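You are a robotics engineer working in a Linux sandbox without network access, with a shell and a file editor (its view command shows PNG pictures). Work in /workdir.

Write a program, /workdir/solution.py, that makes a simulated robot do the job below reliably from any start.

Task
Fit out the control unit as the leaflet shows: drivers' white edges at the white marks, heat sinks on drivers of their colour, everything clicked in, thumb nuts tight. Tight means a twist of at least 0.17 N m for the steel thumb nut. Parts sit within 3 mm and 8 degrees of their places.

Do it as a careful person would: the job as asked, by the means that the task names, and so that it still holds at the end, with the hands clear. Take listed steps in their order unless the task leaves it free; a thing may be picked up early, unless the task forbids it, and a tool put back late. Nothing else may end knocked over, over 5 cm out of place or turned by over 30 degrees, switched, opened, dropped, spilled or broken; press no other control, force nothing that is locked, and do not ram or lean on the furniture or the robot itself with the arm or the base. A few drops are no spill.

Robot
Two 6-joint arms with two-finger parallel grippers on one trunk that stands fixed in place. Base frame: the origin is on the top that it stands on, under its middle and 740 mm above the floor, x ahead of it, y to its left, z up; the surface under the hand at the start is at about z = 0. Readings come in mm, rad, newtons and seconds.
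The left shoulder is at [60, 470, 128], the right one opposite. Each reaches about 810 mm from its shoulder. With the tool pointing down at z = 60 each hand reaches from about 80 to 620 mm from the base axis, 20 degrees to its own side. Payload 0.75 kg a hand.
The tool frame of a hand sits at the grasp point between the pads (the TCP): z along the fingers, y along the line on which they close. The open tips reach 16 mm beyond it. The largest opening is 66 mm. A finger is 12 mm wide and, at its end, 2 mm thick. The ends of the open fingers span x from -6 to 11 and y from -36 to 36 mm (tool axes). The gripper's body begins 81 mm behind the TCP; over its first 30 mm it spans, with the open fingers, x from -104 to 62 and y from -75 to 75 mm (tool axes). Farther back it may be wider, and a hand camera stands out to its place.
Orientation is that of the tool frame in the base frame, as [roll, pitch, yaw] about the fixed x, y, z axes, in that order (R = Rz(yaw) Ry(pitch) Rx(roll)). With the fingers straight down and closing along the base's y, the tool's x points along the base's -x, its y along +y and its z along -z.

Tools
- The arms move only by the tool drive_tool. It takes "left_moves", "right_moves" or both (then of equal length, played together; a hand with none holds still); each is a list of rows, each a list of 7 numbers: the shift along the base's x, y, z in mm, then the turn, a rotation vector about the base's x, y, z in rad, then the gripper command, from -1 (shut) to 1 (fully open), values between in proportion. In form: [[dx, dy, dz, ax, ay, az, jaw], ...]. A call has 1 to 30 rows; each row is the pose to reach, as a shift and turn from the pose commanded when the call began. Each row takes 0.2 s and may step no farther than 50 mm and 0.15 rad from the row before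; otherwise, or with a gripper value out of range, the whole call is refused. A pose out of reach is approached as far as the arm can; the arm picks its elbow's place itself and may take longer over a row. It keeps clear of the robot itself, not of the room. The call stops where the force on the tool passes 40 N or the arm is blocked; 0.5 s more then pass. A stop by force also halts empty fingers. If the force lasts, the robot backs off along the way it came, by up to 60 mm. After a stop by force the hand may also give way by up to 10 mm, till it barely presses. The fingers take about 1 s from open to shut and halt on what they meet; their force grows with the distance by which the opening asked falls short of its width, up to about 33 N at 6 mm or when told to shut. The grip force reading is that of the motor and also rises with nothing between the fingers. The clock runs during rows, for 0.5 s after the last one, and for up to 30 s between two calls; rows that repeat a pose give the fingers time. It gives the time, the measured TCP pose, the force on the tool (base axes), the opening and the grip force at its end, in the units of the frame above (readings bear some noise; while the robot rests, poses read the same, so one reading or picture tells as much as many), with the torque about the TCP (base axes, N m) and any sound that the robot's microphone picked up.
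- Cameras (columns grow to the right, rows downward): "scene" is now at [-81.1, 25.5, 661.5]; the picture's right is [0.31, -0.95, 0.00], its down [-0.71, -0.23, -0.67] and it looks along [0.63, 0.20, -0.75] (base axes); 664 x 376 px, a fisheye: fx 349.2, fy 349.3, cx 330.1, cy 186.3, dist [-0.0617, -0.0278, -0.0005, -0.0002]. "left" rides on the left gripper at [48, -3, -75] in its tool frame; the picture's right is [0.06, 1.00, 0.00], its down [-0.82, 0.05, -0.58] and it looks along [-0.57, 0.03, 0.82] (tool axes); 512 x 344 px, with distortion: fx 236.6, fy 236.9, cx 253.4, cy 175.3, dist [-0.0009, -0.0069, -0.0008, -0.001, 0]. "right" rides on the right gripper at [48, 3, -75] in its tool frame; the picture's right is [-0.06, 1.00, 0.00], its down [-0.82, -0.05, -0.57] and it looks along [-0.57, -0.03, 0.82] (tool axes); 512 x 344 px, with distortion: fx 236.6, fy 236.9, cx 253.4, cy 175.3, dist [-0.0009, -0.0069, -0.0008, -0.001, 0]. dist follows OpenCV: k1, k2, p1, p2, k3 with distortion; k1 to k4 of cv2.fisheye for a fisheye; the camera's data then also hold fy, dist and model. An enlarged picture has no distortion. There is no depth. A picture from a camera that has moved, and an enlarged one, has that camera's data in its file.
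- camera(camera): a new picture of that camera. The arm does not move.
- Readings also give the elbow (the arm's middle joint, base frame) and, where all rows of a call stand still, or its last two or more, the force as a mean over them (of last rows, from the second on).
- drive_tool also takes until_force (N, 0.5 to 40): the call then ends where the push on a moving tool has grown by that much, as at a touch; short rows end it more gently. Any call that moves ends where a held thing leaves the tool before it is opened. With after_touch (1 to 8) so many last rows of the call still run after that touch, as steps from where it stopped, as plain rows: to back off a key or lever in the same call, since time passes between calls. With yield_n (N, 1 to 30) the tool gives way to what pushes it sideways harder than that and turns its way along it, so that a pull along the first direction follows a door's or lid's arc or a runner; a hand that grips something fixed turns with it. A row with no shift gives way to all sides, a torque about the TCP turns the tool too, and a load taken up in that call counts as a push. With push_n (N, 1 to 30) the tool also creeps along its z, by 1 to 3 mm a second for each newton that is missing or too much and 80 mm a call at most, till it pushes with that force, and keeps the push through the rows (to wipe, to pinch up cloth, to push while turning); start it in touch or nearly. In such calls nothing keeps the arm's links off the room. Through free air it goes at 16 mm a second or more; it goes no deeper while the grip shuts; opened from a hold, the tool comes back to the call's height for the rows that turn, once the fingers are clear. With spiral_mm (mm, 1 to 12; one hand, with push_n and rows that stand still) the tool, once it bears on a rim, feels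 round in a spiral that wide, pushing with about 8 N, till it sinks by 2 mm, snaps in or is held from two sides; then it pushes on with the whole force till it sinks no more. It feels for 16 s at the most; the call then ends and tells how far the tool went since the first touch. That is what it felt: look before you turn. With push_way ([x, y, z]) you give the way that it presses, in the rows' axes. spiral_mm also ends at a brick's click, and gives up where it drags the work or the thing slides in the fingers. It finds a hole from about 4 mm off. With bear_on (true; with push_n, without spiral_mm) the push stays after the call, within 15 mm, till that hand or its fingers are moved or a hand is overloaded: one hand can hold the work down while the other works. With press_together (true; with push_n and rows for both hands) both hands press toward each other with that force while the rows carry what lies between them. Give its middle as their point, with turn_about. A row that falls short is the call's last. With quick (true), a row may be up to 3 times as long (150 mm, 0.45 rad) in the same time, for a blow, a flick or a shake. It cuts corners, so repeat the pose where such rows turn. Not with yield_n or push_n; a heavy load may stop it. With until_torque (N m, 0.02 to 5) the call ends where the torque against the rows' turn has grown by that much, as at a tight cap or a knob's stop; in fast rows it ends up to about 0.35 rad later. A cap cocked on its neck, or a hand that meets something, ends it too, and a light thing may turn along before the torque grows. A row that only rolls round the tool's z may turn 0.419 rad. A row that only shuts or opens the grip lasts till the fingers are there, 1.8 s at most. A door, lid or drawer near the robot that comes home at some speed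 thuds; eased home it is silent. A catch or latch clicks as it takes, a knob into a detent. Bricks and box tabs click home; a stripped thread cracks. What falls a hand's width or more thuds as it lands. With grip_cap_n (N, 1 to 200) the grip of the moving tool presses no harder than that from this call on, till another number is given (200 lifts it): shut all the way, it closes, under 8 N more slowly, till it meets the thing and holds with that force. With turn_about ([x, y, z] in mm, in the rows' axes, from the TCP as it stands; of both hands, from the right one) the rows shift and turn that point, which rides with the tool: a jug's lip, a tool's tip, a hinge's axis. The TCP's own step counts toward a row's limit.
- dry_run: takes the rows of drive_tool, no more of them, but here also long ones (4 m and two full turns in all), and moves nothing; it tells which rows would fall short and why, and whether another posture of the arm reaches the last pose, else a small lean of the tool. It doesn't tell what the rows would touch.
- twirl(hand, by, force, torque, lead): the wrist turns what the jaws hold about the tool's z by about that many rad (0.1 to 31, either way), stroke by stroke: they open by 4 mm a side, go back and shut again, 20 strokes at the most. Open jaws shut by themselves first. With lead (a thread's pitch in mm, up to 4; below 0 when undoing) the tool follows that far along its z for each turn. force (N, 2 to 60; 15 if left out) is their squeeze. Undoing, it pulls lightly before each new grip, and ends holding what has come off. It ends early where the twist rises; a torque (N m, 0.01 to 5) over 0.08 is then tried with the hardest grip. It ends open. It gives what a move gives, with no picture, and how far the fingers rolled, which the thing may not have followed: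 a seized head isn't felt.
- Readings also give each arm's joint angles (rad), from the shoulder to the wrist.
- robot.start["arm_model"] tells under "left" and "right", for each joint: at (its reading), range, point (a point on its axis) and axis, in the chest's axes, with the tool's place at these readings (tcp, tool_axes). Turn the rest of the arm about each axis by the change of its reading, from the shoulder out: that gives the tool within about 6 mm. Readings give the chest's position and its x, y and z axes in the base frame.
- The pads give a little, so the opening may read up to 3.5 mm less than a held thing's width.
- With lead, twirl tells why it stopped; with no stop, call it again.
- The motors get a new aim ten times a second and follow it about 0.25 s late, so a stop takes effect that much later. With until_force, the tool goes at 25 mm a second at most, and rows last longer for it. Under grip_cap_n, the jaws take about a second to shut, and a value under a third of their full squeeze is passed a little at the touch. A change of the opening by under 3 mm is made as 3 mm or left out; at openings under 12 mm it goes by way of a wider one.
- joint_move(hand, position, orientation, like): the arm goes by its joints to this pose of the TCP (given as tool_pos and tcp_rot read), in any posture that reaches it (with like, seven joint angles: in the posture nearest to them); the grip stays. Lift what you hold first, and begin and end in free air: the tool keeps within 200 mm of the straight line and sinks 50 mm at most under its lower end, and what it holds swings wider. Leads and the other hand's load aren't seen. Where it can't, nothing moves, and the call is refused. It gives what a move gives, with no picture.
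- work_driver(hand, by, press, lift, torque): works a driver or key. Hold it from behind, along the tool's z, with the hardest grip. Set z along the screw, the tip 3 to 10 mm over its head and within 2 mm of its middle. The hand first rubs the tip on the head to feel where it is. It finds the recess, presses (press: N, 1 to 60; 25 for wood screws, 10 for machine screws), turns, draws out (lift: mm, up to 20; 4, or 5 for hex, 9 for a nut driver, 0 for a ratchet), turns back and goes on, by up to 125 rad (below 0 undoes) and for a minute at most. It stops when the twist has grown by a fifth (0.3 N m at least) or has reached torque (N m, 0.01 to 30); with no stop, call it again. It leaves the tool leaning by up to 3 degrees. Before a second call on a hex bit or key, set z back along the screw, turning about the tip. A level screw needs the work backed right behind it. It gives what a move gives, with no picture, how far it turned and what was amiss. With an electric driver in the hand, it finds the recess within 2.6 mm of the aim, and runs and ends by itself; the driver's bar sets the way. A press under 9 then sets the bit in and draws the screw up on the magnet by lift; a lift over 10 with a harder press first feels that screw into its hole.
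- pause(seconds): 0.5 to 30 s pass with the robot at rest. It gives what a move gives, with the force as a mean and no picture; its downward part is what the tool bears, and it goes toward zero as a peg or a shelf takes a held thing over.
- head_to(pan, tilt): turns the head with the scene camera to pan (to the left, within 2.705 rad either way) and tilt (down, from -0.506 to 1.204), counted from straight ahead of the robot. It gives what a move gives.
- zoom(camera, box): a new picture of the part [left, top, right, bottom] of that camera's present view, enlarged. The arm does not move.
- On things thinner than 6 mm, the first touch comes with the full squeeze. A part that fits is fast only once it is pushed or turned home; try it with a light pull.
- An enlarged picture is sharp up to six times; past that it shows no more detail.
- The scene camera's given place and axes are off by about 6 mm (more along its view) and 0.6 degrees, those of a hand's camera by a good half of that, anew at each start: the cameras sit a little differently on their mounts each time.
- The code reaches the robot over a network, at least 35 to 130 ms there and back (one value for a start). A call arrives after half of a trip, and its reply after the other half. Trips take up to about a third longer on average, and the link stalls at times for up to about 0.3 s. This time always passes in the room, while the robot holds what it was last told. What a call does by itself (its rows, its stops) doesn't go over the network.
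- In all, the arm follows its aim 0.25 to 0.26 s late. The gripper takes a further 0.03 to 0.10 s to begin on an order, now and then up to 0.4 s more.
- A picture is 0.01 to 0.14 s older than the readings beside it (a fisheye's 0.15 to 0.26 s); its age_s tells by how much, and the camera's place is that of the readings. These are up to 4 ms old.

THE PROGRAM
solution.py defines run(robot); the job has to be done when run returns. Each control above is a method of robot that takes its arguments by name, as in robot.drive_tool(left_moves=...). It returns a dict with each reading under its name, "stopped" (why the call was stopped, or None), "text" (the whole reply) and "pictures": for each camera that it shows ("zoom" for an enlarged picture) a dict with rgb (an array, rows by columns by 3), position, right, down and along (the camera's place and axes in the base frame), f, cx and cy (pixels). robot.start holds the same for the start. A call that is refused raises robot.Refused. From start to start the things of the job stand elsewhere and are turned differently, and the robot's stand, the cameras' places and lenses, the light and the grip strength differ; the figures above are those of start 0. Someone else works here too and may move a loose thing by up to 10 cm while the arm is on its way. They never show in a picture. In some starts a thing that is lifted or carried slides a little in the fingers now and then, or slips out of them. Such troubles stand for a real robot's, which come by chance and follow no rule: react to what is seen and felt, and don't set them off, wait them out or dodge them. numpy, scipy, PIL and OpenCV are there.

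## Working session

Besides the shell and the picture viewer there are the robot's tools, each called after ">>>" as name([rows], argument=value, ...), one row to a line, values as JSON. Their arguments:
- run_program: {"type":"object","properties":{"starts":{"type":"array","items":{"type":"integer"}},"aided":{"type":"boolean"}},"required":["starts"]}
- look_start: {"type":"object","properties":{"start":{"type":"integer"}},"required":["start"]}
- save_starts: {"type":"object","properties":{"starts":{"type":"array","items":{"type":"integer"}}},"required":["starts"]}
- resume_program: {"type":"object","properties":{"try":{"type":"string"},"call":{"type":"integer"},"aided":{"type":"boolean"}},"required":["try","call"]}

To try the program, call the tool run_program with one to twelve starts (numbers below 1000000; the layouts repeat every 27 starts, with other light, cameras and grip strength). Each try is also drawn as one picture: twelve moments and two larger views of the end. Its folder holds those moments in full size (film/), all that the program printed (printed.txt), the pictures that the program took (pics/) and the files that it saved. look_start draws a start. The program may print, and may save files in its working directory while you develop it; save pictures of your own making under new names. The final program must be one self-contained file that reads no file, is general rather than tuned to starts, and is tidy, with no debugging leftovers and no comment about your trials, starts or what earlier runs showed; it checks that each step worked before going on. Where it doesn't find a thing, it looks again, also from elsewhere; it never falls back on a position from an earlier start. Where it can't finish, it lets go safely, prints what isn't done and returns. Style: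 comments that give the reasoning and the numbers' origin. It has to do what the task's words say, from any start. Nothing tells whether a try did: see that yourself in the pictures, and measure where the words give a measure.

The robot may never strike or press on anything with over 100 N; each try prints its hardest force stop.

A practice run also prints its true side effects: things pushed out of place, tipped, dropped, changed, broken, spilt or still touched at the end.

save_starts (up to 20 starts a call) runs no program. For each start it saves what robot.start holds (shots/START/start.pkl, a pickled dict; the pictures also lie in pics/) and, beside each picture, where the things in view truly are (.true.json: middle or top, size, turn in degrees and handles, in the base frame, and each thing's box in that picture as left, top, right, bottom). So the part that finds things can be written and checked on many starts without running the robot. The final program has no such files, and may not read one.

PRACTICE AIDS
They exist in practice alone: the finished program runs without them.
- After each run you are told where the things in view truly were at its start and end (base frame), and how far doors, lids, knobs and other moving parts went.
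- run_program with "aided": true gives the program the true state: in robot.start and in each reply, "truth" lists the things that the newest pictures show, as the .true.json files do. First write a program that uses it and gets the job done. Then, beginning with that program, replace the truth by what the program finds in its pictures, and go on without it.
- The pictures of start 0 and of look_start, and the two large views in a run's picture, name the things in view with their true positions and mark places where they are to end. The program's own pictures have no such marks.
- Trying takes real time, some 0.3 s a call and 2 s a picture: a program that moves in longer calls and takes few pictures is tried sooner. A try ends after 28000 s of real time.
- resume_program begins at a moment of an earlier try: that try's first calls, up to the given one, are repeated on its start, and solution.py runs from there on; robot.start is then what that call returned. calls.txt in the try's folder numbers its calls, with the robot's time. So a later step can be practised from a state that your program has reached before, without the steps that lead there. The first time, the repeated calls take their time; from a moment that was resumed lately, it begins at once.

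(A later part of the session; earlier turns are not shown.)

```bash
cd /workdir && cat src/40* src/45* src/50*
```

```text
# ------------------------------------------------------------------ fitting shapes to pictures

# On log colours: shadows change all three channels alike, so brightness counts less than hue.
HUE_FIRST = 1.5 * np.eye(3) - np.full((3, 3), 1.0 / 3)


class View:
    """A picture without distortion and the pose T of its camera (x right, y down, z along the view).

    tint is the camera's colour cast; the exposure is the picture's own, and the mat in it tells that.
    """

    def __init__(self, picture, T, tint=None):
        self.rgb = cv2.GaussianBlur(picture['rgb'].astype(np.float32), (0, 0), 0.8)
        self.height, self.width = self.rgb.shape[:2]
        self.f, self.centre, self.T = picture['f'], np.array([picture['cx'], picture['cy']]), T
        cast_on_mat = np.log(self.rgb[::6, ::6].reshape(-1, 3) + 1) - np.log(PAINT_RGB[0])
        level = cast_on_mat.mean(1)
        hue = cast_on_mat - level[:, None]
        if tint is None:
            tint = np.zeros(3)
            for width in (0.2, 0.15, 0.1, 0.06, 0.04):
                weight = np.exp(-((hue - tint) ** 2).sum(1) / width ** 2) * (level > -0.6)
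                tint = weight @ hue / (weight.sum() + 1e-9)
        on_mat = (np.linalg.norm(hue - tint, axis=1) < 0.06) & (level > -0.7)
        self.tint, self.gain = tint, np.exp(tint + (np.percentile(level[on_mat], 65) if on_mat.mean() > 0.03 else 0.1))

    @property
    def origin(self):
        return self.T[:3, 3]

    def project(self, points):
        X = (points - self.origin) @ self.T[:3, :3]
        return self.centre + self.f * X[..., :2] / np.maximum(X[..., 2:], 1e-3)

    def rays(self, pixels):
        return unit(np.c_[(pixels - self.centre) / self.f, np.ones(len(pixels))]) @ self.T[:3, :3].T

    def inside(self, pixels, border=0.0):
        return ((pixels >= border) & (pixels <= [self.width - 1 - border, self.height - 1 - border])).all(-1)

    def scale(self, point):
        """Pixels per mm at that point."""
        return self.f / max(1.0, (point - self.origin) @ self.T[:3, 2])

    def sample(self, pixels, image=None):
        pixels = np.asarray(pixels, np.float32)
        return cv2.remap(self.rgb if image is None else image, pixels[..., 0], pixels[..., 1], cv2.INTER_LINEAR,
                         borderMode=cv2.BORDER_REPLICATE)


class Outline:
    """The edge points of a shape at pose T that a view should show, and the colour step expected at each."""

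    def __init__(self, view, shape, T, others=(), most=700, blind=()):
        R = T[:3, :3]
        P = carry(T, shape.edge_at)
        sight = (P - view.origin) @ R
        front_a, front_b = (sight * shape.face_a).sum(1) < 0, (sight * shape.face_b).sum(1) < 0
        drawn = (front_a != front_b) | (front_a & shape.edge_sharp)
        index = np.flatnonzero(drawn & view.inside(view.project(P), 4) & ((P - view.origin) @ view.T[:3, 2] > 10))
        index = index[np.linspace(0, len(index) - 1, min(len(index), 2 * most)).astype(int)]
        P, n = P[index], len(index)
        at = view.project(P)
        along = unit(view.project(P + 0.1 * shape.edge_way[index] @ R.T) - at)
        across = np.c_[-along[:, 1], along[:, 0]]
        # One ray at the edge tells whether it is hidden; one to each side tells what it separates.
        rays = view.rays(np.vstack([at, at + 1.5 * across, at - 1.5 * across]))
        depth, paint, normal, body = cast([(shape, T), *others], view.origin, rays)
        colour = np.log(shaded(paint, normal) + 10)
        a, b = slice(n, 2 * n), slice(2 * n, None)
        self.crease = (paint[a] == paint[b]) & (body[a] == body[b])
        keep = (depth[:n] > np.linalg.norm(P - view.origin, axis=1) - 0.15) & ((body[a] == 0) | (body[b] == 0))
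        keep &= ~self.crease | ((normal[a] * normal[b]).sum(1) < 0.85)
        # Where the outline of what hides the shape is itself unsure, stay a few pixels away from it.
        if blind and n:
            for side in (-6, 6):
                for way in (across, along):
                    keep &= cast(blind, view.origin, view.rays(at + side * way))[0] > np.linalg.norm(P - view.origin, axis=1) + 3
        self.index, self.points, self.across = index[keep], shape.edge_at[index[keep]], across[keep]
        self.crease, self.change = self.crease[keep], ((colour[a] - colour[b]) @ HUE_FIRST)[keep]
        self.rim = ((body[a] == 0) != (body[b] == 0))[keep]

    def match(self, view, T, reach):
        """Looks up to reach pixels across each edge for its colour step: pixel, offset and strength (0 to 1)."""
        at = view.project(carry(T, self.points))
        stride = max(1.0, reach / 12)
        count = int(np.ceil(reach / stride)) + 2
        offsets = np.arange(-count, count + 1) * stride
        line = view.sample(at[:, None] + offsets[:, None] * self.across[:, None])
        rise = ((line[:, 2:] - line[:, :-2]) / (line.mean(1, keepdims=True) + 10)) @ HUE_FIRST
        size = np.linalg.norm(rise, axis=2)
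        answer = (rise * unit(self.change)[:, None]).sum(2)
        answer *= np.clip(answer / (size + 1e-6) * 1.4, 0, 1)
        # Which of two faces of one colour is the brighter depends on the lamps: either sign counts there.
        unsigned = self.crease | (np.linalg.norm(self.change, axis=1) < 0.15)
        answer[unsigned] = size[unsigned]
        enough = np.where(unsigned, 0.12, np.clip(0.3 * np.linalg.norm(self.change, axis=1), 0.08, 0.3))[:, None]
        before, mid, after = answer[:, :-2], answer[:, 1:-1], answer[:, 2:]
        offsets = offsets[2:-2]
        merit = np.tanh(mid / enough) * ((mid >= before) & (mid > after)) * np.exp(-0.7 * (offsets / reach) ** 2)
        rows, k = np.arange(len(at)), merit.argmax(1)
        before, mid, after = before[rows, k], mid[rows, k], after[rows, k]
        fine = np.clip(0.5 * (before - after) / np.minimum(before - 2 * mid + after, -1e-6), -1, 1)
        strength = np.tanh(np.maximum(mid - 0.02, 0) / enough[:, 0]) * (merit[rows, k] > 0)
        return at, offsets[k] + fine * stride, strength


def pixel_slopes(view, T, points, across):
    """How far each edge moves across itself in the picture for a small step of the pose T."""
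    X = (carry(T, points) - view.origin) @ view.T[:3, :3]
    slope = np.c_[across, -(across * X[:, :2]).sum(1) / X[:, 2]] * (view.f / X[:, 2:])
    slope = slope @ view.T[:3, :3].T @ T[:3, :3]
    return np.c_[slope, np.cross(points, slope)]


class Fit:
    """A pose T, the share of the expected edges found there, their number, and T's information matrix."""

    def __init__(self, T, score=0.0, count=0, info=np.zeros((6, 6))):
        self.T, self.score, self.count, self.info = T, score, count, info


def stiffness(sigmas, axes=np.eye(3)):
    """Information matrix of spreads (3 in mm, 3 in degrees) that are given along the rows of axes."""
    A = np.kron(np.eye(2), axes)
    return A.T @ np.diag(1 / (np.array(sigmas, float) * [1, 1, 1, DEG, DEG, DEG]) ** 2) @ A


def adjoint(T):
    """Takes a small step in the axes of pose T to the same motion as a step of the frame that T is given in."""
    R = T[:3, :3]
    return np.block([[R, np.cross(T[:3, 3], R.T).T], [np.zeros((3, 3)), R]])


def fit(view, shape, T, prior, reach=2.0, others=(), blind=(), expected=None, most=700):
    """Pulls the shape's edges onto the picture's, from up to reach mm away.

    prior is an information matrix in the shape's axes that ties the pose to expected (T if left out).
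    """
    expected = T if expected is None else expected
    reach = float(np.clip(reach * view.scale(carry(T, shape.middle)), 3, 60))
    reaches = [reach]
    while reaches[-1] > 2.5:
        reaches.append(max(2.5, reaches[-1] * 0.6))
    for reach in reaches + [2.0]:
        outline = Outline(view, shape, T, others, most, blind)
        if len(outline.points) < 12:
            return Fit(T)
        at, offset, strength = outline.match(view, T, reach)
        # Creases of bevels lie close together and mislead from afar; neighbouring points err alike,
        # so all together count as some 60 independent ones.
        trust = np.where(outline.crease, 0.15 if reach > 5 else 0.5, 1.0)
        spread = max(0.4, reach / 5)
        for _ in range(4):
            miss = offset + ((at - view.project(carry(T, outline.points))) * outline.across).sum(1)
            weight = trust * strength / (1 + (miss / (1.5 * spread)) ** 2) ** 2 * min(1, 60 / len(miss)) / spread ** 2
            J = pixel_slopes(view, T, outline.points, outline.across)
            info = J.T @ (J * weight[:, None])
            T = T @ step(np.linalg.solve(info + prior, J.T @ (weight * miss) + prior @ gap(T, expected)))
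    score = (trust * np.minimum(1, 1.5 * strength) * np.exp(-(miss / 1.2) ** 2)).sum() / trust.sum()
    return Fit(T, score, len(miss), info)


# ------------------------------------------------------------------ searching for shapes by their colours

# How bright a face may be, against its paint: one that looks up, and one that is upright or in a shadow.
SHADES = np.array([[0.62, 0.8, 1.0, 1.25], [0.28, 0.4, 0.56, 0.78]])


def likeness(colours, gain):
    """How well each colour fits each paint, lit and shaded, from 0 to 1: shape (..., paints, 2)."""
    expected = np.log(np.minimum(255, PAINT_RGB[:, None, None] * SHADES[..., None] * gain) + 12).reshape(-1, 3)
    grey = np.ones(3) / np.sqrt(3)
    hue = expected - np.log(gain)
    hue -= hue.mean(1, keepdims=True)
    strength = np.linalg.norm(hue, axis=1, keepdims=True)
    along = unit(hue + [1e-3, 0, -1e-3])
    # Gloss washes a colour out but hardly shifts its hue, hence the wider spread along it.
    axes = np.stack([along / (0.06 + 0.25 * strength), np.cross(grey, along) / (0.06 + 0.08 * strength),
                     np.broadcast_to(grey / 0.35, along.shape)], 1).astype(np.float32)
    centres, costs = (axes @ expected[..., None]).astype(np.float32), []
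    for some in np.array_split(np.log(colours.reshape(-1, 3).astype(np.float32) + 12), colours.size // 12000 + 1):
        miss = axes @ some.T - centres
        costs.append((miss * miss).sum(1).reshape(2 * len(PAINTS), SHADES.shape[1], -1).min(1).T)
    return np.exp(-np.vstack(costs) / 2).reshape(*colours.shape[:-1], len(PAINTS), 2)


def grown(mask, cells):
    size = 2 * int(round(cells)) + 1
    return cv2.dilate(mask.astype(np.uint8), cv2.getStructuringElement(cv2.MORPH_ELLIPSE, (size, size))) > 0


class Patch:
    """A square of cells round a point of a view, and for each paint what a cell gains from being of that paint
    rather than the mat or one of the known bodies, whose places may be off by doubt mm."""

    def __init__(self, view, centre, radius, spread, known, doubt):
        self.view, self.centre, self.cell = view, centre, max(radius / 20, (radius + spread) / 70)
        self.half, self.rim = int((radius + spread) / self.cell) + 4, int(radius / self.cell) + 3
        sight = unit(centre - view.origin)
        right = unit(np.cross(view.T[:3, 1], sight))
        k = np.arange(-self.half, self.half + 1) * self.cell
        self.points = centre + k[None, :, None] * right + k[:, None, None] * np.cross(sight, right)
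        self.rays = unit(self.points - view.origin)
        at = view.project(self.points)
        blur = 0.35 * self.cell * view.scale(centre)
        like = likeness(np.mean([view.sample(at + blur * np.array(corner)) for corner in itertools.product((-1, 0, 1), repeat=2)], 0), view.gain)
        depth, paint, _, body = (a.reshape(len(k), len(k), *a.shape[1:]) for a in cast(known, view.origin, self.rays.reshape(-1, 3)))
        ground = like[..., 0, :].max(2)
        for p in np.unique(paint[body >= 0]):
            ground = np.maximum(ground, like[..., p, :].max(2) * grown((paint == p) & (body >= 0), doubt / self.cell))
        self.open = view.inside(at) & ~grown(depth < norm(centre - view.origin) - radius, 1)
        self.gain = (like - ground[..., None, None]) * self.open[..., None, None]

    def stencil(self, shape, T, window):
        """Weights on the gains: the shape's faces, and against them its main paint in a band outside it."""
        rays = self.rays[window]
        _, paint, normal, body = cast([(shape, T)], self.view.origin, rays.reshape(-1, 3))
        face = np.where(body < 0, -1, 2 * paint + (normal[:, 2] < 0.55)).reshape(rays.shape[:2])
        gain, inside = self.gain.reshape(*self.open.shape, -1), face >= 0
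        beyond = -np.clip(self.gain[..., shape.solids[0].paint, :].max(2), 0, 1)
        return [(gain[..., f], face == f) for f in np.unique(face[inside])] + [(beyond, grown(inside, 3) & ~grown(inside, 0.6))], inside

    def best_place(self, shape, T, level):
        """Slides the shape, which T has at the patch's centre, to where it gains most: gain (mm2) and pose."""
        window = (slice(self.half - self.rim, self.half + self.rim + 1),) * 2
        total = sum(cv2.matchTemplate(np.ascontiguousarray(gain, np.float32), mask.astype(np.float32), cv2.TM_CCORR)
                    for gain, mask in self.stencil(shape, T, window)[0])
        row, column = np.unravel_index(total.argmax(), total.shape)
        way = self.points[row + self.rim, column + self.rim] - self.view.origin
        way = way * ((self.centre - self.view.origin)[2] / way[2] if level else 1)
        return total.max() * self.cell ** 2, shift(*(self.view.origin + way - self.centre)) @ T

    def judge(self, shape, T):
        """The gain (mm2) of the shape at T, and its share of the shape's visible area."""
        layers, inside = self.stencil(shape, T, (slice(None),) * 2)
        total = sum(gain[mask].sum() for gain, mask in layers)
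        return total * self.cell ** 2, total / max((inside & self.open).sum(), 0.3 * inside.sum(), 1)


def merit(found):
    return found.gain * (0.05 + found.score)


def locate(view, shape, guesses, spread, sigmas, known=(), blind=(), doubt=3.0, level=True, tries=4):
    """The best fit of a shape that lies within spread mm of one of the guesses, which share their place.

    sigmas say how far the edges may pull it from there, in the base frame's axes. With level, it is slid along
    the table rather than across the view. The fit also carries the gain and share of its colours.
    """
    known = [*known, *blind]
    centre = carry(guesses[0], shape.middle)
    for spread in [spread] + [shape.radius / 3] * bool(spread > 0.1 * norm(centre - view.origin)):
        patch, found = Patch(view, centre, shape.radius, spread, known, doubt), []
        for T in guesses:
            lift = np.array([0, 0, carry(T, shape.middle)[2] - centre[2]]) * level
            sight = unit(centre - view.origin)
            along = sight * lift[2] / min(sight[2], -0.2)
            found.append(patch.best_place(shape, shift(*(centre + along - carry(T, shape.middle))) @ T, level))
        found.sort(key=lambda entry: -entry[0])
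        centre = carry(found[0][1], shape.middle)
        guesses = [T for _, T in found[:max(12, len(found) // 8)]]
    fits = []
    for _, T in found[:tries]:
        prior = stiffness(sigmas, T[:3, :3])
        result = fit(view, shape, T, prior, 2.5 * patch.cell, known, blind, most=250)
        result.gain, result.share = patch.judge(shape, result.T)
        fits.append(result)
    return max(fits, key=merit)

# ------------------------------------------------------------------ the arms
# The links are those of robot.start['arm_model']: waist, shoulder, elbow and a wrist whose three axes meet.

SHOULDER = {'left': np.array([60, 470, 128.1]), 'right': np.array([60, -470, 128.1])}
JOINT_SIGNS = {'left': np.array([-1, 1, 1, -1, 1, -1]), 'right': np.ones(6)}
UPPER_ARM, FOREARM, HAND, ELBOW_BEND = 305.94, 300.0, 200.0, 0.1974
# The joints' ranges less a margin; the elbow and the wrist also stay away from their straight positions.
LOWEST = np.array([-2.9, -1.7, 0.34, -2.9, 0.35, -2.9])
HIGHEST = np.array([2.9, 1.17, 2.95, 2.9, 2.1, 2.9])
# A joint sticks until its aim has moved by up to this much (rad), as seen in sweeps back and forth.
STICKING = np.array([0.012, 0.055, 0.028, 0.022, 0.018, 0.014])
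# The joints' stiffness in N mm per rad.
SPRINGS = np.array([43, 265, 227, 10.4, 37, 10.4]) * 1e3
REACH = 604.0
DOWN = np.diag([-1.0, 1.0, -1.0])


def forward(side, q):
    upper, fore = rz(q[0]) @ ry(q[1] + ELBOW_BEND), rz(q[0]) @ ry(q[1] + q[2])
    R = fore @ rz(q[3]) @ ry(q[4]) @ rz(q[5])
    return pose(R, SHOULDER[side] + UPPER_ARM * upper[:, 2] + FOREARM * fore[:, 2] + HAND * R[:, 2])


def inverse(side, T):
    """Joint angles with the elbow up; for a pose that is too far, those of the arm stretched toward it."""
    wrist = T[:3, 3] - HAND * T[:3, 2] - SHOULDER[side]
    bend = np.arccos(np.clip((wrist @ wrist - UPPER_ARM ** 2 - FOREARM ** 2) / (2 * UPPER_ARM * FOREARM), -1, 1))
    waist, elbow = np.arctan2(wrist[1], wrist[0]), bend + ELBOW_BEND
    shoulder = (np.arctan2(np.hypot(*wrist[:2]), wrist[2]) - ELBOW_BEND
                - np.arctan2(FOREARM * np.sin(bend), UPPER_ARM + FOREARM * np.cos(bend)))
    M = (rz(waist) @ ry(shoulder + elbow)).T @ T[:3, :3]
    return np.array([waist, shoulder, elbow, np.arctan2(M[1, 2], M[0, 2]), np.arccos(np.clip(M[2, 2], -1, 1)),
                     np.arctan2(M[2, 1], -M[2, 0])])


def droop(q):
    """How far the motors must aim beyond the joints to bear the arm's weight (fitted to rests in 32 postures)."""
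    fore = ry(q[1] + q[2])
    wrist = fore @ rz(q[3])
    pull = np.cross(UP, (wrist @ ry(q[4]))[:, 2])
    shoulder = 2.8 - 20 * np.sin(q[1] + ELBOW_BEND) - 17.6 * np.sin(q[1] + q[2]) - 3 * pull[1]
    return np.array([0, shoulder, -4.7, -8.4 * pull @ fore[:, 2], -4 * pull @ wrist[:, 1], 0]) / 1000


def friction(q):
    """How far each joint trails its aim for its friction, which at the shoulder grows with the load."""
    return np.array([2.3, 8.3 - 460 * droop(q)[1], 7.7, 2.5, 4.0, 2.4]) / 1000


def slack(q):
    """How far the tightest joint is from the end of its usable range."""
    return float(np.minimum(q - LOWEST, HIGHEST - q).min())


def picture_pose(picture):
    U, _, V = np.linalg.svd(np.array([picture['right'], picture['down'], picture['along']]).T)
    return pose(U @ V, picture['position'])


class Trouble(Exception):
    """A step did not come out as it should."""


class Stopped(Trouble):
    """The robot ended a move early."""


class Link:
    """The robot's controls and its newest readings."""

    def __init__(self, robot):
        self.robot, self.angles, self.sounds = robot, {}, []
        self.take(robot.start)

    def take(self, reply):
        # The place of the TCP is given with more digits than the joints' angles that it comes from.
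        self.last = reply
        self.sounds += [reply['heard']] if reply.get('heard') else []
        for side in SHOULDER:
            q = np.array(reply[f'{side}_joint angles'])[[0, 1, 3, 4, 5, 6]] * JOINT_SIGNS[side]
            self.angles[side] = q
            self.refine(side, pose(forward(side, q)[:3, :3], reply[f'{side}_tool_pos']))
        return reply

    def refine(self, side, T):
        change = wrap(inverse(side, T) - self.angles[side])
        if np.abs(change).max() < 0.03:
            self.angles[side] = self.angles[side] + change

    def do(self, control, **arguments):
        return self.take(getattr(self.robot, control)(**arguments))

    def zoom(self, camera, box):
        return self.robot.zoom(camera=camera, box=[round(float(b), 1) for b in box])['pictures']['zoom']


class Arm:
    """One arm. Poses are the true ones of its fingers: the readings, corrected by the calibration."""

    def __init__(self, link, side, lens):
        self.link, self.side, self.lens = link, side, lens
        self.base, self.offsets, self.flange = EYE, np.zeros(6), EYE
        self.sights = []                        # joint angles, the unit's pose in the tool frame, and its true pose
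        self.mount = self.eye = inv(forward(side, self.q)) @ picture_pose(lens)     # the camera as told, and as it is
        self.tint = View(lens, EYE).tint
        self.aim, self.jaw = self.q, 1.0
        self.lead = np.zeros(6)                 # the way that each joint has turned last
        self.held = self.grasp = self.grip = None       # the part between the fingers, and its pose in the tool frame

    def reading(self, name):
        return self.link.last[f'{self.side}_{name}']

    @property
    def q(self):
        return self.link.angles[self.side]

    @property
    def opening(self):
        return self.reading('gripper_width')

    @property
    def T(self):
        return self.place(self.q)

    def place(self, q):
        return self.base @ forward(self.side, q + self.offsets) @ self.flange

    def solve(self, T):
        q = inverse(self.side, inv(self.base) @ T @ inv(self.flange)) - self.offsets
        return np.r_[q[:5], wrap(q[5])]

    def within_reach(self, T):
        """The pose T, drawn level toward the shoulder by as much as it lies out of reach."""
        wrist = carry(inv(self.base) @ T @ inv(self.flange), (0, 0, -HAND)) - SHOULDER[self.side]
        excess = norm(wrist[:2]) - np.sqrt(max(REACH ** 2 - wrist[2] ** 2, 0))
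        return shift(*(-max(excess, 0) * unit(wrist[:2]))) @ T

    def calibrate(self):
        """Fits the place of its base, its joints' offsets and its flange to the sights."""
        spreads = np.array([8, 8, 3, 0.01, 0.01, 0.02] + [0.05] * 6 + [1, 1, 1.5, 0.003, 0.003, 0.003])
        foot, weights, x = shift(*SHOULDER[self.side][:2]), np.ones(len(self.sights)), np.zeros(18)

        def misses(x):
            base, self.offsets, flange = (x * spreads).reshape(3, 6)
            self.base, self.flange = foot @ step(base) @ inv(foot), step(flange)
            return np.array([gap(true, self.place(q) @ seen) for q, seen, true in self.sights]) / [0.3, 0.3, 0.3, 0.002, 0.002, 0.0012]

        for _ in range(3):
            x = least_squares(lambda x: np.r_[x, (misses(x) * weights[:, None]).ravel()], x, method='lm', ftol=1e-4, diff_step=None).x
            weights = 1 / np.sqrt(1 + (misses(x) ** 2).mean(1) / 2)
        log('  calibrate', np.sqrt((misses(x) ** 2).mean(0)), (x * spreads / np.r_[1, 1, 1, [DEG] * 9, 1, 1, 1, [DEG] * 3]))

    def bodies(self):
        """What of the hand hides things from its camera."""
        return [(fingers(round(self.opening * 2) / 2), self.T)] + ([(self.held.shape, self.T @ self.grip)] if self.held else [])

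    def look(self, points, margin=0.0):
        """An enlarged picture that shows these points with so many mm round them."""
        lens, X = self.lens, carry(inv(self.T @ self.eye), np.atleast_2d(points))
        depth = np.maximum(X[:, 2:], 30)
        at, pad = lens['f'] * X[:, :2] / depth + [lens['cx'], lens['cy']], lens['f'] * margin / depth
        size = np.array(lens['rgb'].shape[1::-1], float)
        low, high = np.clip((at - pad).min(0), 0, size), np.clip((at + pad).max(0), 0, size)
        # The shapes are true to about 0.2 mm: more than 6 pixels a mm would only show their faults.
        half = size / 2 * np.clip(max(((high - low) / size).max(), lens['f'] / depth.min() / 6), 1 / 6, 1)
        middle = np.clip((low + high) / 2, half, size - half)
        picture = self.link.zoom(self.side, [*(middle - half), *(middle + half)])
        self.link.refine(self.side, picture_pose(picture) @ inv(self.mount))
        return View(picture, self.T @ self.eye, self.tint)

    def rows(self, aims):
        A, *rest = (forward(self.side, q + droop(q)) for q in (self.aim, *aims))
        return {f'{self.side}_moves': [[*map(float, B[:3, 3] - A[:3, 3]), *map(float, rotvec(B[:3, :3] @ A[:3, :3].T)), self.jaw] for B in rest]}

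    def follow(self, aims, **options):
        """Moves the aim through these joint angles, a row each, or more where a step is too long."""
        path = []
        for start, end in zip([self.aim, *aims], aims):
            n = 1
            while True:
                poses = [forward(self.side, start + (end - start) * k / n) for k in range(n + 1)]
                steps = np.array([gap(A, B) for A, B in zip(poses, poses[1:])])
                if np.linalg.norm(steps[:, :3], axis=1).max() < 44 and np.linalg.norm(steps[:, 3:], axis=1).max() < 0.135:
                    break
                n += 1 + n // 4
            path += [start + (end - start) * k / n for k in range(1, n + 1)]
            self.lead = np.clip(self.lead + (end - start) / friction(end), -1, 1)
        # 20 rows turn by less than half a turn, so that their rotation vectors stay unambiguous.
        for first in range(0, len(path), 20):
            reply = self.link.do('drive_tool', **self.rows(path[first:first + 20]), **options)
            self.aim = path[first:first + 20][-1]
            if reply['stopped'] or 'now the measured one' in reply['text']:
                self.aim, self.lead = self.q, np.zeros(6)
            if reply['stopped']:
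                if 'left the tool' in reply['stopped']:
                    self.held = None
                raise Stopped(reply['stopped'])
        return reply

    def rested(self):
        """Rows count from the robot's own aim, which stops and falling short shift unseen. At rest in free air
        the joints tell where it is."""
        log('      rested', (self.aim - self.q - self.lead * friction(self.q)) * 1000)
        self.aim = self.q + self.lead * friction(self.q)

    def relax(self):
        """Ends any push or pull, and stays where it is."""
        self.follow([self.q] * 2)
        self.lead = np.zeros(6)

    def open_to(self, width, **options):
        self.jaw = float(np.clip(width / 33 - 1, -1, 1))
        return self.follow([self.aim] * 2, **options)

    def come_in(self, target, way, back=25.0):
        """Arrives at the target along the direction way, from so many mm back, with every joint last moved as it
        moves on that way. Then the joints' friction holds the hand off its aim by the same amount each time,
        and the hand goes straight on when the aim does."""
        goal = self.solve(target)
        start, before = (goal + wrap(self.solve(self.within_reach(shift(*-way * d) @ target)) - goal) for d in (back, 6))
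        turning = np.where(goal - before < -1e-3, -1, 1)
        aim = goal + turning * friction(goal)
        wound = aim - turning * np.maximum(turning * (goal - start), 1.3 * STICKING)
        self.follow([aim + start - goal, wound, wound, *(wound + (aim - wound) * k for k in (0.4, 0.7, 0.9, 1, 1, 1))])
        self.rested()

    def settle(self, target, way):
        """Comes in until the wrist can do the rest."""
        for _ in range(3):
            self.come_in(target, way)
            miss = carry(self.T, TIP) - carry(target, TIP)
            log('    settle', miss, rotvec(self.T @ inv(target)) / DEG)
            if norm(np.cross(miss, way)) < 2.0 and norm(miss) < 4.0 and norm(gap(self.T, target)[3:]) < 1.0 * DEG:
                break

    def off_line(self, target, way, point):
        """How far a point of the tool lies to the side of its place at the target, and the turn about way that is missing."""
        miss = carry(target, point) - carry(self.T, point)
        return miss - way * (miss @ way), rotvec(target @ inv(self.T)) @ way

    def steer(self, target, way, point, advance=0.0):
        """Goes on along way, and swings that point of the tool onto the target's line about the wrist,
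        whose joints stick least: a millimetre leans the hand by just a quarter of a degree."""
        miss, turn = self.off_line(target, way, point)
        wrist = carry(self.T, (0, 0, -HAND))
        lever = carry(self.T, point) - wrist
        miss = miss - turn * np.cross(way, lever)
        swing = pose(rotation(turn * way + np.cross(way, miss) / (lever @ way)))
        self.glide([shift(*wrist + way * d) @ swing @ shift(*-wrist) @ self.T for d in np.linspace(0, advance, int(advance / 4) + 2)[1:]])

    def leaning(self, force, point):
        """By how much the aim must go beyond the joints for that point of the hand to press with that force (N)."""
        local = carry(inv(self.T), point)
        slopes = np.array([carry(self.place(self.q + 1e-4 * axis), local) - point for axis in np.eye(6)]) / 1e-4
        return slopes @ force / SPRINGS

    def glide(self, poses, **options):
        """Goes on from where the hand is through these poses. A joint that turns back is first given its slack."""
        q, lead, half, aims = self.q, self.lead, friction(self.q), []
        sag = self.aim - q - lead * half
        for T in poses:
            new = q + wrap(self.solve(self.within_reach(T)) - q)
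            turned = np.where(np.abs(new - q) > 0.0012, np.sign(new - q), lead)
            if (turned * lead < 0).any():
                aims.append(q + sag + turned * half)
            q, lead = new, turned
            aims.append(q + sag + lead * half)
        reply = self.follow([*aims, aims[-1]], **options)
        self.lead = lead
        return reply
```

```bash
cd /workdir && cat src/55* src/60*
```

```text
# ------------------------------------------------------------------ the table, as the scene camera shows it

AREA = np.array([[-60, -640], [700, 640]])      # corners of the stretch of table that is searched
PLAN_SCALE = 1.5                                # pixels per mm, about what the enlarged pictures resolve


def scene_box(lens, points):
    """The box of the fisheye's picture that holds these points."""
    K = np.array([[lens['f'], 0, lens['cx']], [0, lens['fy'], lens['cy']], [0, 0, 1]])
    X = carry(inv(picture_pose(lens)), points)[None]
    at = cv2.fisheye.projectPoints(X, np.zeros(3), np.zeros(3), K, np.array(lens['dist'], float))[0][0]
    size = lens['rgb'].shape[1::-1]
    return [*np.clip(at.min(0), 0, size), *np.clip(at.max(0), 0, size)]


def stitched(lens, tiles):
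    """Joins enlarged pictures into one view from the same place that looks straight down: a plan of the table."""
    origin, tint = np.array(lens['position'], float), View(lens, EYE).tint
    height, width = ((AREA[1] - AREA[0]) * PLAN_SCALE).astype(int)
    T = pose([[0, -1, 0], [-1, 0, 0], [0, 0, -1]], origin)
    f, (cy, cx) = origin[2] * PLAN_SCALE, (AREA[1] - origin[:2]) * PLAN_SCALE
    total, weights = np.zeros((height, width, 3), np.float32), np.full((height, width), 1e-3, np.float32)
    for tile in tiles:
        H = (np.array([[tile['f'], 0, tile['cx']], [0, tile['f'], tile['cy']], [0, 0, 1]]) @ picture_pose(tile)[:3, :3].T
             @ T[:3, :3] @ np.linalg.inv([[f, 0, cx], [0, f, cy], [0, 0, 1]]))
        weight = np.outer(*(np.hanning(n) for n in tile['rgb'].shape[:2])).astype(np.float32) ** 2 * 1e6
        rgb = (tile['rgb'] / View(tile, EYE, tint).gain * np.exp(tint)).astype(np.float32)
        weight, rgb = (cv2.warpPerspective(image, H, (width, height), flags=cv2.INTER_LINEAR | cv2.WARP_INVERSE_MAP)
                       for image in (weight, rgb))
        total += rgb * weight[..., None]
        weights += weight
    return View({'rgb': total / weights[..., None], 'f': f, 'cx': cx, 'cy': cy}, T, tint)


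def shared_out(things, fits):
    """Pairs things with fits from their rows, no two from the same column, for the greatest merit in all."""
    rows, columns = linear_sum_assignment(np.array([[merit(found) for found in row] for row in fits]), maximize=True)
    return [(things[row], fits[row][column]) for row, column in zip(rows, columns)]


class Survey:
    """Finds things in a plan of the table by what its colours leave unexplained."""

    CELL = 2.0

    def __init__(self, plan):
        self.plan, size = plan, 1 / (self.CELL * PLAN_SCALE)
        self.like = likeness(cv2.resize(plan.rgb, None, fx=size, fy=size, interpolation=cv2.INTER_AREA), plan.gain)
        self.rays = plan.rays((np.indices(self.like.shape[:2]).reshape(2, -1).T[:, ::-1] + 0.5) / size - 0.5)
        # Only what lies on the mat counts, not the floor beside the table.
        mat = cv2.erode((self.like[..., 0, 0] > 0.6).astype(np.uint8), np.ones((7, 7)))
        beside = cv2.fillConvexPoly(np.ones(mat.shape, np.float32), cv2.convexHull(cv2.findNonZero(mat)), 0)
        self.ground, self.known = np.maximum(self.like[..., 0, :].max(2), beside), []
        # What reaches past the far end of the plan is the leaflet, a carton or the like.
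        _, number = cv2.connectedComponents(cv2.morphologyEx((self.ground < 0.5).astype(np.uint8), cv2.MORPH_OPEN, np.ones((9, 9))))
        self.clutter = grown(np.isin(number, number[:6][number[:6] > 0]) & (self.places()[..., 0] > 600), 3)

    def places(self, height=0.0):
        """Where each cell's ray comes down to that height."""
        origin = self.plan.origin
        return (origin + self.rays * (height - origin[2]) / self.rays[:, 2:]).reshape(*self.ground.shape, 3)

    def explain(self, shape, T, wholly=False, doubt=5.0):
        """From now on the colours of this body, or all that it covers, no longer count."""
        _, paint, _, body = (a.reshape(*self.ground.shape, -1)[..., 0] for a in cast([(shape, T)], self.plan.origin, self.rays))
        for p in np.unique(paint[body == 0]):
            covered = grown((paint == p) & (body == 0), doubt / self.CELL)
            self.ground = np.maximum(self.ground, covered * (1 if wholly else self.like[..., p, :].max(2)))
        self.known.append((shape, T))

    def excess(self, paint):
        return np.maximum(self.like[..., PAINT_NO[paint], :].max(2) - self.ground, 0) * ~self.clutter

    def peaks(self, paint, width, height, count):
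        """The places, at that height, where a square so wide holds most of the paint."""
        cells = 2 * round(width / self.CELL / 2) + 1
        amount, places = cv2.GaussianBlur(cv2.blur(self.excess(paint), (cells, cells)), (0, 0), cells / 5), []
        while len(places) < count and amount.max() > 0.03:
            at = np.unravel_index(amount.argmax(), amount.shape)
            places.append(self.places(height)[at])
            cv2.circle(amount, (int(at[1]), int(at[0])), int(1.2 * cells), 0, -1)
        return places

    def pale(self):
        return self.like[..., PAINT_NO['white'], 0] - self.ground > 0.25

    def leaflet(self):
        """Its foot is the longest straight line with white behind it and none before it."""
        points, feet = self.places()[self.pale()], []
        for yaw in np.arange(-60, 60, 0.5) * DEG:
            counts = np.histogram(points @ rz(yaw)[:, 0], 500, (0, 1000))[0]
            rise = np.convolve(counts, [1, 1, 1, 0, -1, -1, -1], 'same')
            feet.append((rise.max(), yaw, 2.0 * rise.argmax()))
        rise, yaw, distance = max(feet)
        if rise * self.CELL ** 2 / 6 < 220:
            raise Trouble('the leaflet is not in view')
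        across, along, _ = (points @ rz(yaw)).T
        along = along[(across > distance) & (across < distance + 8)]
        middles = np.arange(-600, 600, 2)
        inside = np.array([(np.abs(along - middle) < 215).sum() for middle in middles])
        return pose(rz(yaw)) @ shift(distance, np.median(middles[inside == inside.max()]))

    def unit(self):
        """Also corrects the camera's height, which the unit's apparent size tells."""
        found = self.best(UNIT, self.peaks('pcb', 100, PCB_TOP, 2), 1, 30, 10)
        if found:
            found = fit(self.plan, UNIT, found.T, stiffness([10, 10, 10, 0.5, 0.5, 3]), 3)
        if not found or found.score < 0.3:
            raise Trouble('the unit is not in view')
        self.plan.T = shift(z=-found.T[2, 3]) @ self.plan.T
        return flat(*found.T[:2, 3], yaw_of(found.T))

    def best(self, shape, places, turns, spread, rise=3.0):
        """The best fit of something large that stands on the table near one of these places."""
        fits = [locate(self.plan, shape, [flat(*place[:2], yaw) for yaw in np.arange(0, 360 / turns, 6) * DEG], spread,
                       [6, 6, rise, 0.5, 0.5, 5], self.known) for place in places]
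        return max(fits, key=merit, default=None)

    def racks(self):
        """Each rack with its pose."""
        _, _, sizes, middles = cv2.connectedComponentsWithStats(grown(self.pale(), 2).astype(np.uint8))
        large = [k for k in np.argsort(-sizes[:, cv2.CC_STAT_AREA])[1:5] if sizes[k, cv2.CC_STAT_AREA] * self.CELL ** 2 > 3000]
        places = [self.places()[int(middles[k, 1]), int(middles[k, 0])] for k in large]
        shapes = (FUSE_RACK, DRIVER_RACK)
        fits = [[self.best(shape, [place], 1, 40) for place in places] for shape in shapes]
        return [(shape, found.T) for shape, found in shared_out(shapes, fits) if found.share > 0.3]

    def parts(self, parts):
        """Gives each of these parts the best of the spots of its colour, no two parts the same spot."""
        for colour in dict.fromkeys(part.colour for part in parts):
            rivals = [part for part in parts if part.colour == colour]
            places = self.peaks(colour, max(part.shape.radius for part in rivals) * 1.1, 8, len(rivals) + 5)
            fits = [[locate(self.plan, part.shape, part.usual_poses(place), 12, [4, 4, 3, 8, 8, 10], self.known, tries=3)
                     for place in places] for part in rivals]
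            yield from shared_out(rivals, fits)

# ------------------------------------------------------------------ where everything is, and moving through it

def nearest(points, bodies, beyond=60.0):
    """Least distance of the points from the (shape, pose) pairs, or beyond if that is less."""
    for shape, T in bodies:
        local = (points - T[:3, 3]) @ T[:3, :3]
        local = local[((local > shape.low - beyond) & (local < shape.high + beyond)).all(1)]
        if len(local):
            beyond = min(beyond, shape.distance(local).min())
    return beyond


class Room:
    """The arms, the unit, the parts and what stands about."""

    def __init__(self, robot):
        self.link = Link(robot)
        self.arms = [Arm(self.link, side, robot.start['pictures'][side]) for side in SHOULDER]
        self.parts = parts_in_order()
        self.unit = self.leaflet = None
        self.racks = {}                 # shape: pose
        self.fixed = [(ARM_BASE, shift(*place[:2])) for place in SHOULDER.values()] + [(HEAD_POST, EYE)]

    def other(self, arm):
        return self.arms[arm is self.arms[0]]

    def fitted(self):
        return [(part.shape, self.unit @ part.seat) for part in self.parts if part.fitted]

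    def bodies(self, but=None):
        """All that stands on the table."""
        loose = [(part.shape, part.T) for part in self.parts if part.T is not None and not part.fitted and part is not but]
        return [(UNIT, self.unit), (LEAFLET, self.leaflet), *self.racks.items(), *self.fitted(), *loose, *self.fixed]

    def clearance(self, arm, q, opening, bodies, load=None):
        """How near the fingers with their load come to the bodies, and how near the rest of the arm comes to
        them or to the table."""
        T = arm.place(q)
        on_fingers, on_hand = (carry(T, points) for points in hand_points(round(opening)))
        if load is not None:
            on_fingers = np.vstack([on_fingers, carry(T, load)])
        elbow = SHOULDER[arm.side] + UPPER_ARM * (rz(q[0]) @ ry(q[1] + ELBOW_BEND))[:, 2]
        forearm = np.linspace(elbow, carry(T, (0, 0, -HAND)), 12)
        # A stud could pass between the hand's points, so the unit's corners are tried against the hand too.
        studs = carry(self.unit, [(side * POST_X, BACK_ROW, STUD_TOP) for side in SIDES])
        return nearest(on_fingers, bodies, 30), min(nearest(on_hand, bodies), on_hand[:, 2].min(), nearest(studs, [(HAND_BODY, T)]),
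                                                    nearest(forearm, [(LEAFLET, self.leaflet)], 100) - 40)

    def home(self, arm, waist):
        """Joint angles with the hand drawn in and high up, where it can turn freely."""
        q = arm.solve(pose(DOWN, SHOULDER[arm.side] * [1, 1, 0] + [230, 0, 260]))
        return np.r_[waist, q[1:5], 0.0]

    def travel(self, arm, goal):
        """Takes the hand to the goal, as high as it has to go over what lies between; by way of home if need be."""
        other = self.other(arm)
        bodies = self.bodies() + [(HAND_BODY, other.T), *other.bodies()]
        load = None if arm.held is None else carry(arm.grip, arm.held.shape.edge_at[::12])
        opening, start = max(arm.opening, 33 * (arm.jaw + 1)), arm.q

        def raised(q, rise):
            return q + wrap(arm.solve(arm.within_reach(shift(z=rise) @ arm.place(q))) - q) if rise else q

        def room_at(q):
            points = carry(arm.place(q), TIP[None] if load is None else np.vstack([TIP, load]))
            return min(*self.clearance(arm, q, opening, bodies, load), points[:, 2].min() - 5)

        def over(stations):
            """The way through the stations, raised where it is tight, and the least room along it."""
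            line = [start]
            for a, b in zip(stations, stations[1:]):
                steps = max(np.abs(b - a).max() / 0.12, norm(arm.place(a)[:3, 3] - arm.place(b)[:3, 3]) / 25)
                line += list(np.linspace(a, b, int(steps) + 2)[1:])
            rises = [next((rise for rise in range(0, 160, 15) if room_at(raised(q, rise)) > 18), 0) for q in line]
            # The hand trails its aim by more than a row, so it goes up two rows early and comes down two late.
            rises = [max(rises[max(k - 2, 0):k + 3]) for k in range(len(line))]
            middle = [raised(q, rise) for q, rise in zip(line, rises)]
            up = [raised(start, rise) for rise in range(15, rises[0], 15)]
            down = [raised(goal, rise) for rise in range(0, rises[-1], 15)][::-1]
            return [*up, *middle[:1] * 2, *middle[1:], *middle[-1:], *down], min(map(room_at, middle + up[1:] + down[:-2]))

        here, there = (np.r_[self.home(arm, q[0])[:5], q[5]] for q in (start, goal))
        enough, tried = min(15, room_at(start) - 2, room_at(goal) - 2), []
        for stations in ([start, goal], [start, there, goal], [start, here, goal], [start, here, there, goal]):
            tried.append(over(stations))
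            if tried[-1][1] > max(enough, 5):
                break
        way, room = max(tried, key=lambda entry: entry[1])
        log('  travel', arm.side, len(tried), len(way), room)
        if room < min(enough, 3):
            raise Trouble(f'the {arm.side} hand has no free way')
        arm.follow(way)

    def park(self, arm):
        """Out of the way of the other arm."""
        if abs(arm.q[0]) > 0.1 or norm(arm.q[1:5] - self.home(arm, 0)[1:5]) > 0.2:
            self.travel(arm, np.r_[self.home(arm, 0)[:5], arm.q[5]])

    # -------------------------------------------------------------- the scene camera

    def plan_view(self):
        """A plan of the table, taken with both arms swung out of the picture."""
        for arm in self.arms:
            if self.unit is not None:
                self.park(arm)
            arm.follow([self.home(arm, 0.9 * np.sign(SHOULDER[arm.side][1]))])
        self.link.do('head_to', pan=0.0, tilt=1.0)
        lens = self.link.robot.camera(camera='scene')['pictures']['scene']
        corners = [[(x, y, 0) for x in xs for y in (y0, y0 + 360)] for xs in ((-40, 310), (280, 680)) for y0 in (-660, -340, -20, 300)]
        plan = stitched(lens, [self.link.zoom('scene', scene_box(lens, points)) for points in corners])
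        for arm in self.arms:
            arm.follow([self.home(arm, 0)])
        return plan

    def survey(self):
        """Finds the unit, what stands about and every part that is still loose."""
        survey = Survey(self.plan_view())
        for shape, T in self.fixed:
            survey.explain(shape, T, wholly=True, doubt=12)
        self.unit = survey.unit()
        for shape, T in [(UNIT, self.unit), *self.fitted()]:
            survey.explain(shape, T)
        self.leaflet = survey.leaflet()
        survey.explain(LEAFLET, self.leaflet, wholly=True, doubt=8)
        self.racks = dict(survey.racks())
        for shape, T in self.racks.items():
            survey.explain(shape, T)
        loose = [part for part in self.parts if not part.fitted and all(arm.held is not part for arm in self.arms)]
        for part in loose:
            part.T = None
            if part.kind == 'bridge':
                found = survey.best(part.shape, survey.peaks(part.colour, 100, BRIDGE_TOP, 2), 2, 60)
                if found and found.share > 0.3:
                    survey.explain(part.shape, found.T)
                    part.T = found.T
        for part, found in survey.parts([part for part in loose if part.kind != 'bridge']):
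            if found.share > 0.1 and found.score > 0.2:
                part.T = found.T

    # -------------------------------------------------------------- calibration

    def calibrate_eye(self, arm):
        """Finds how the camera really sits on the hand from the fingers that it sees."""
        tool = inv(arm.mount)
        prior = adjoint(tool).T @ stiffness([2.5, 2.5, 4, 0.2, 0.2, 0.2]) @ adjoint(tool)
        for width in (66, 20):
            arm.open_to(width)
            view = arm.look(carry(arm.T, [TIP + [0, side * width / 2, -10] for side in SIDES]), 16)
            view.T = EYE
            found = max((fit(view, fingers(round(arm.opening, 1)), shift(z=depth) @ tool, prior, reach, expected=tool)
                         for depth, reach in ((0, 1), (0, 5), (-5, 4), (5, 4))), key=lambda f: f.score)
            log('eye', arm.side, found.score, gap(inv(arm.mount), found.T))
            if found.score > 0.35:
                tool, prior = found.T, prior + found.info
                arm.eye = inv(tool)

    def viewpoints(self, arm, count):
        """Postures that show the unit well and differ as much as they can."""
        random, bodies = np.random.default_rng(0), self.bodies()
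        middle, postures = carry(self.unit, (0, 0, PCB_TOP)), []
        for _ in range(600):
            # The fingers leave free the part of the picture that lies less than 25 degrees off their direction.
            R = rotation([*random.uniform(-0.75, 0.75, 2), 0]) @ DOWN @ rz(random.uniform(-np.pi, np.pi))
            camera = middle - random.uniform(215, 270) * R @ ry(-16 * DEG)[:, 2]
            q = arm.solve(pose(R, camera - R @ arm.eye[:3, 3]))
            if slack(q) > 0.15 and camera[2] > 220 and np.greater(self.clearance(arm, q, 66, bodies), (29, 50)).all():
                postures.append(q)
        if not postures:
            return []
        chosen = [min(postures, key=lambda q: abs(q[3]) + abs(q[4] - 1.3) + abs(q[5]))]
        while len(chosen) < min(count, len(postures)):
            chosen.append(max(postures, key=lambda q: min(norm((q - c) * [1, 2, 2, 2, 2, 0.6]) for c in chosen)))
        return sorted(chosen, key=lambda q: q[5])

    def calibrate_arm(self, arm):
        """The joints read up to 5 degrees wrong. Views of the unit from several postures tell by how much."""
        arm.open_to(66)
        middle = shift(z=PCB_TOP)
        for q in self.viewpoints(arm, 7):
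            self.travel(arm, q)
            arm.follow([q] * 3)
            view = arm.look(carry(self.unit, middle[:3, 3]), 125)
            found = locate(view, UNIT, [self.unit @ pose(rz(a * DEG)) for a in (-8, -4, 0, 4, 8)], 50, [30, 30, 20, 5, 5, 8],
                           blind=arm.bodies(), level=False, tries=3)
            found = fit(view, UNIT, found.T, stiffness([30, 30, 30, 5, 5, 5]), 3, arm.bodies(), arm.bodies(), most=1200)
            log('unit view', arm.side, found.score, found.count, gap(self.unit, found.T))
            if found.score > 0.45:
                arm.sights.append((arm.q, inv(arm.T) @ found.T @ middle, self.unit @ middle))
                arm.calibrate()
        if len(arm.sights) < 4:
            raise Trouble(f'the {arm.side} hand has too few good views of the unit')
        self.park(arm)

    def set_up(self):
        for arm in self.arms:
            # Drawing in first keeps the hand clear of whatever stands in front of it.
            arm.follow([np.r_[arm.q[0], self.home(arm, 0)[1:5], arm.q[5]], self.home(arm, 0)])
            self.calibrate_eye(arm)
        self.survey()
        for arm in self.arms[::-1]:
            self.calibrate_arm(arm)
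```

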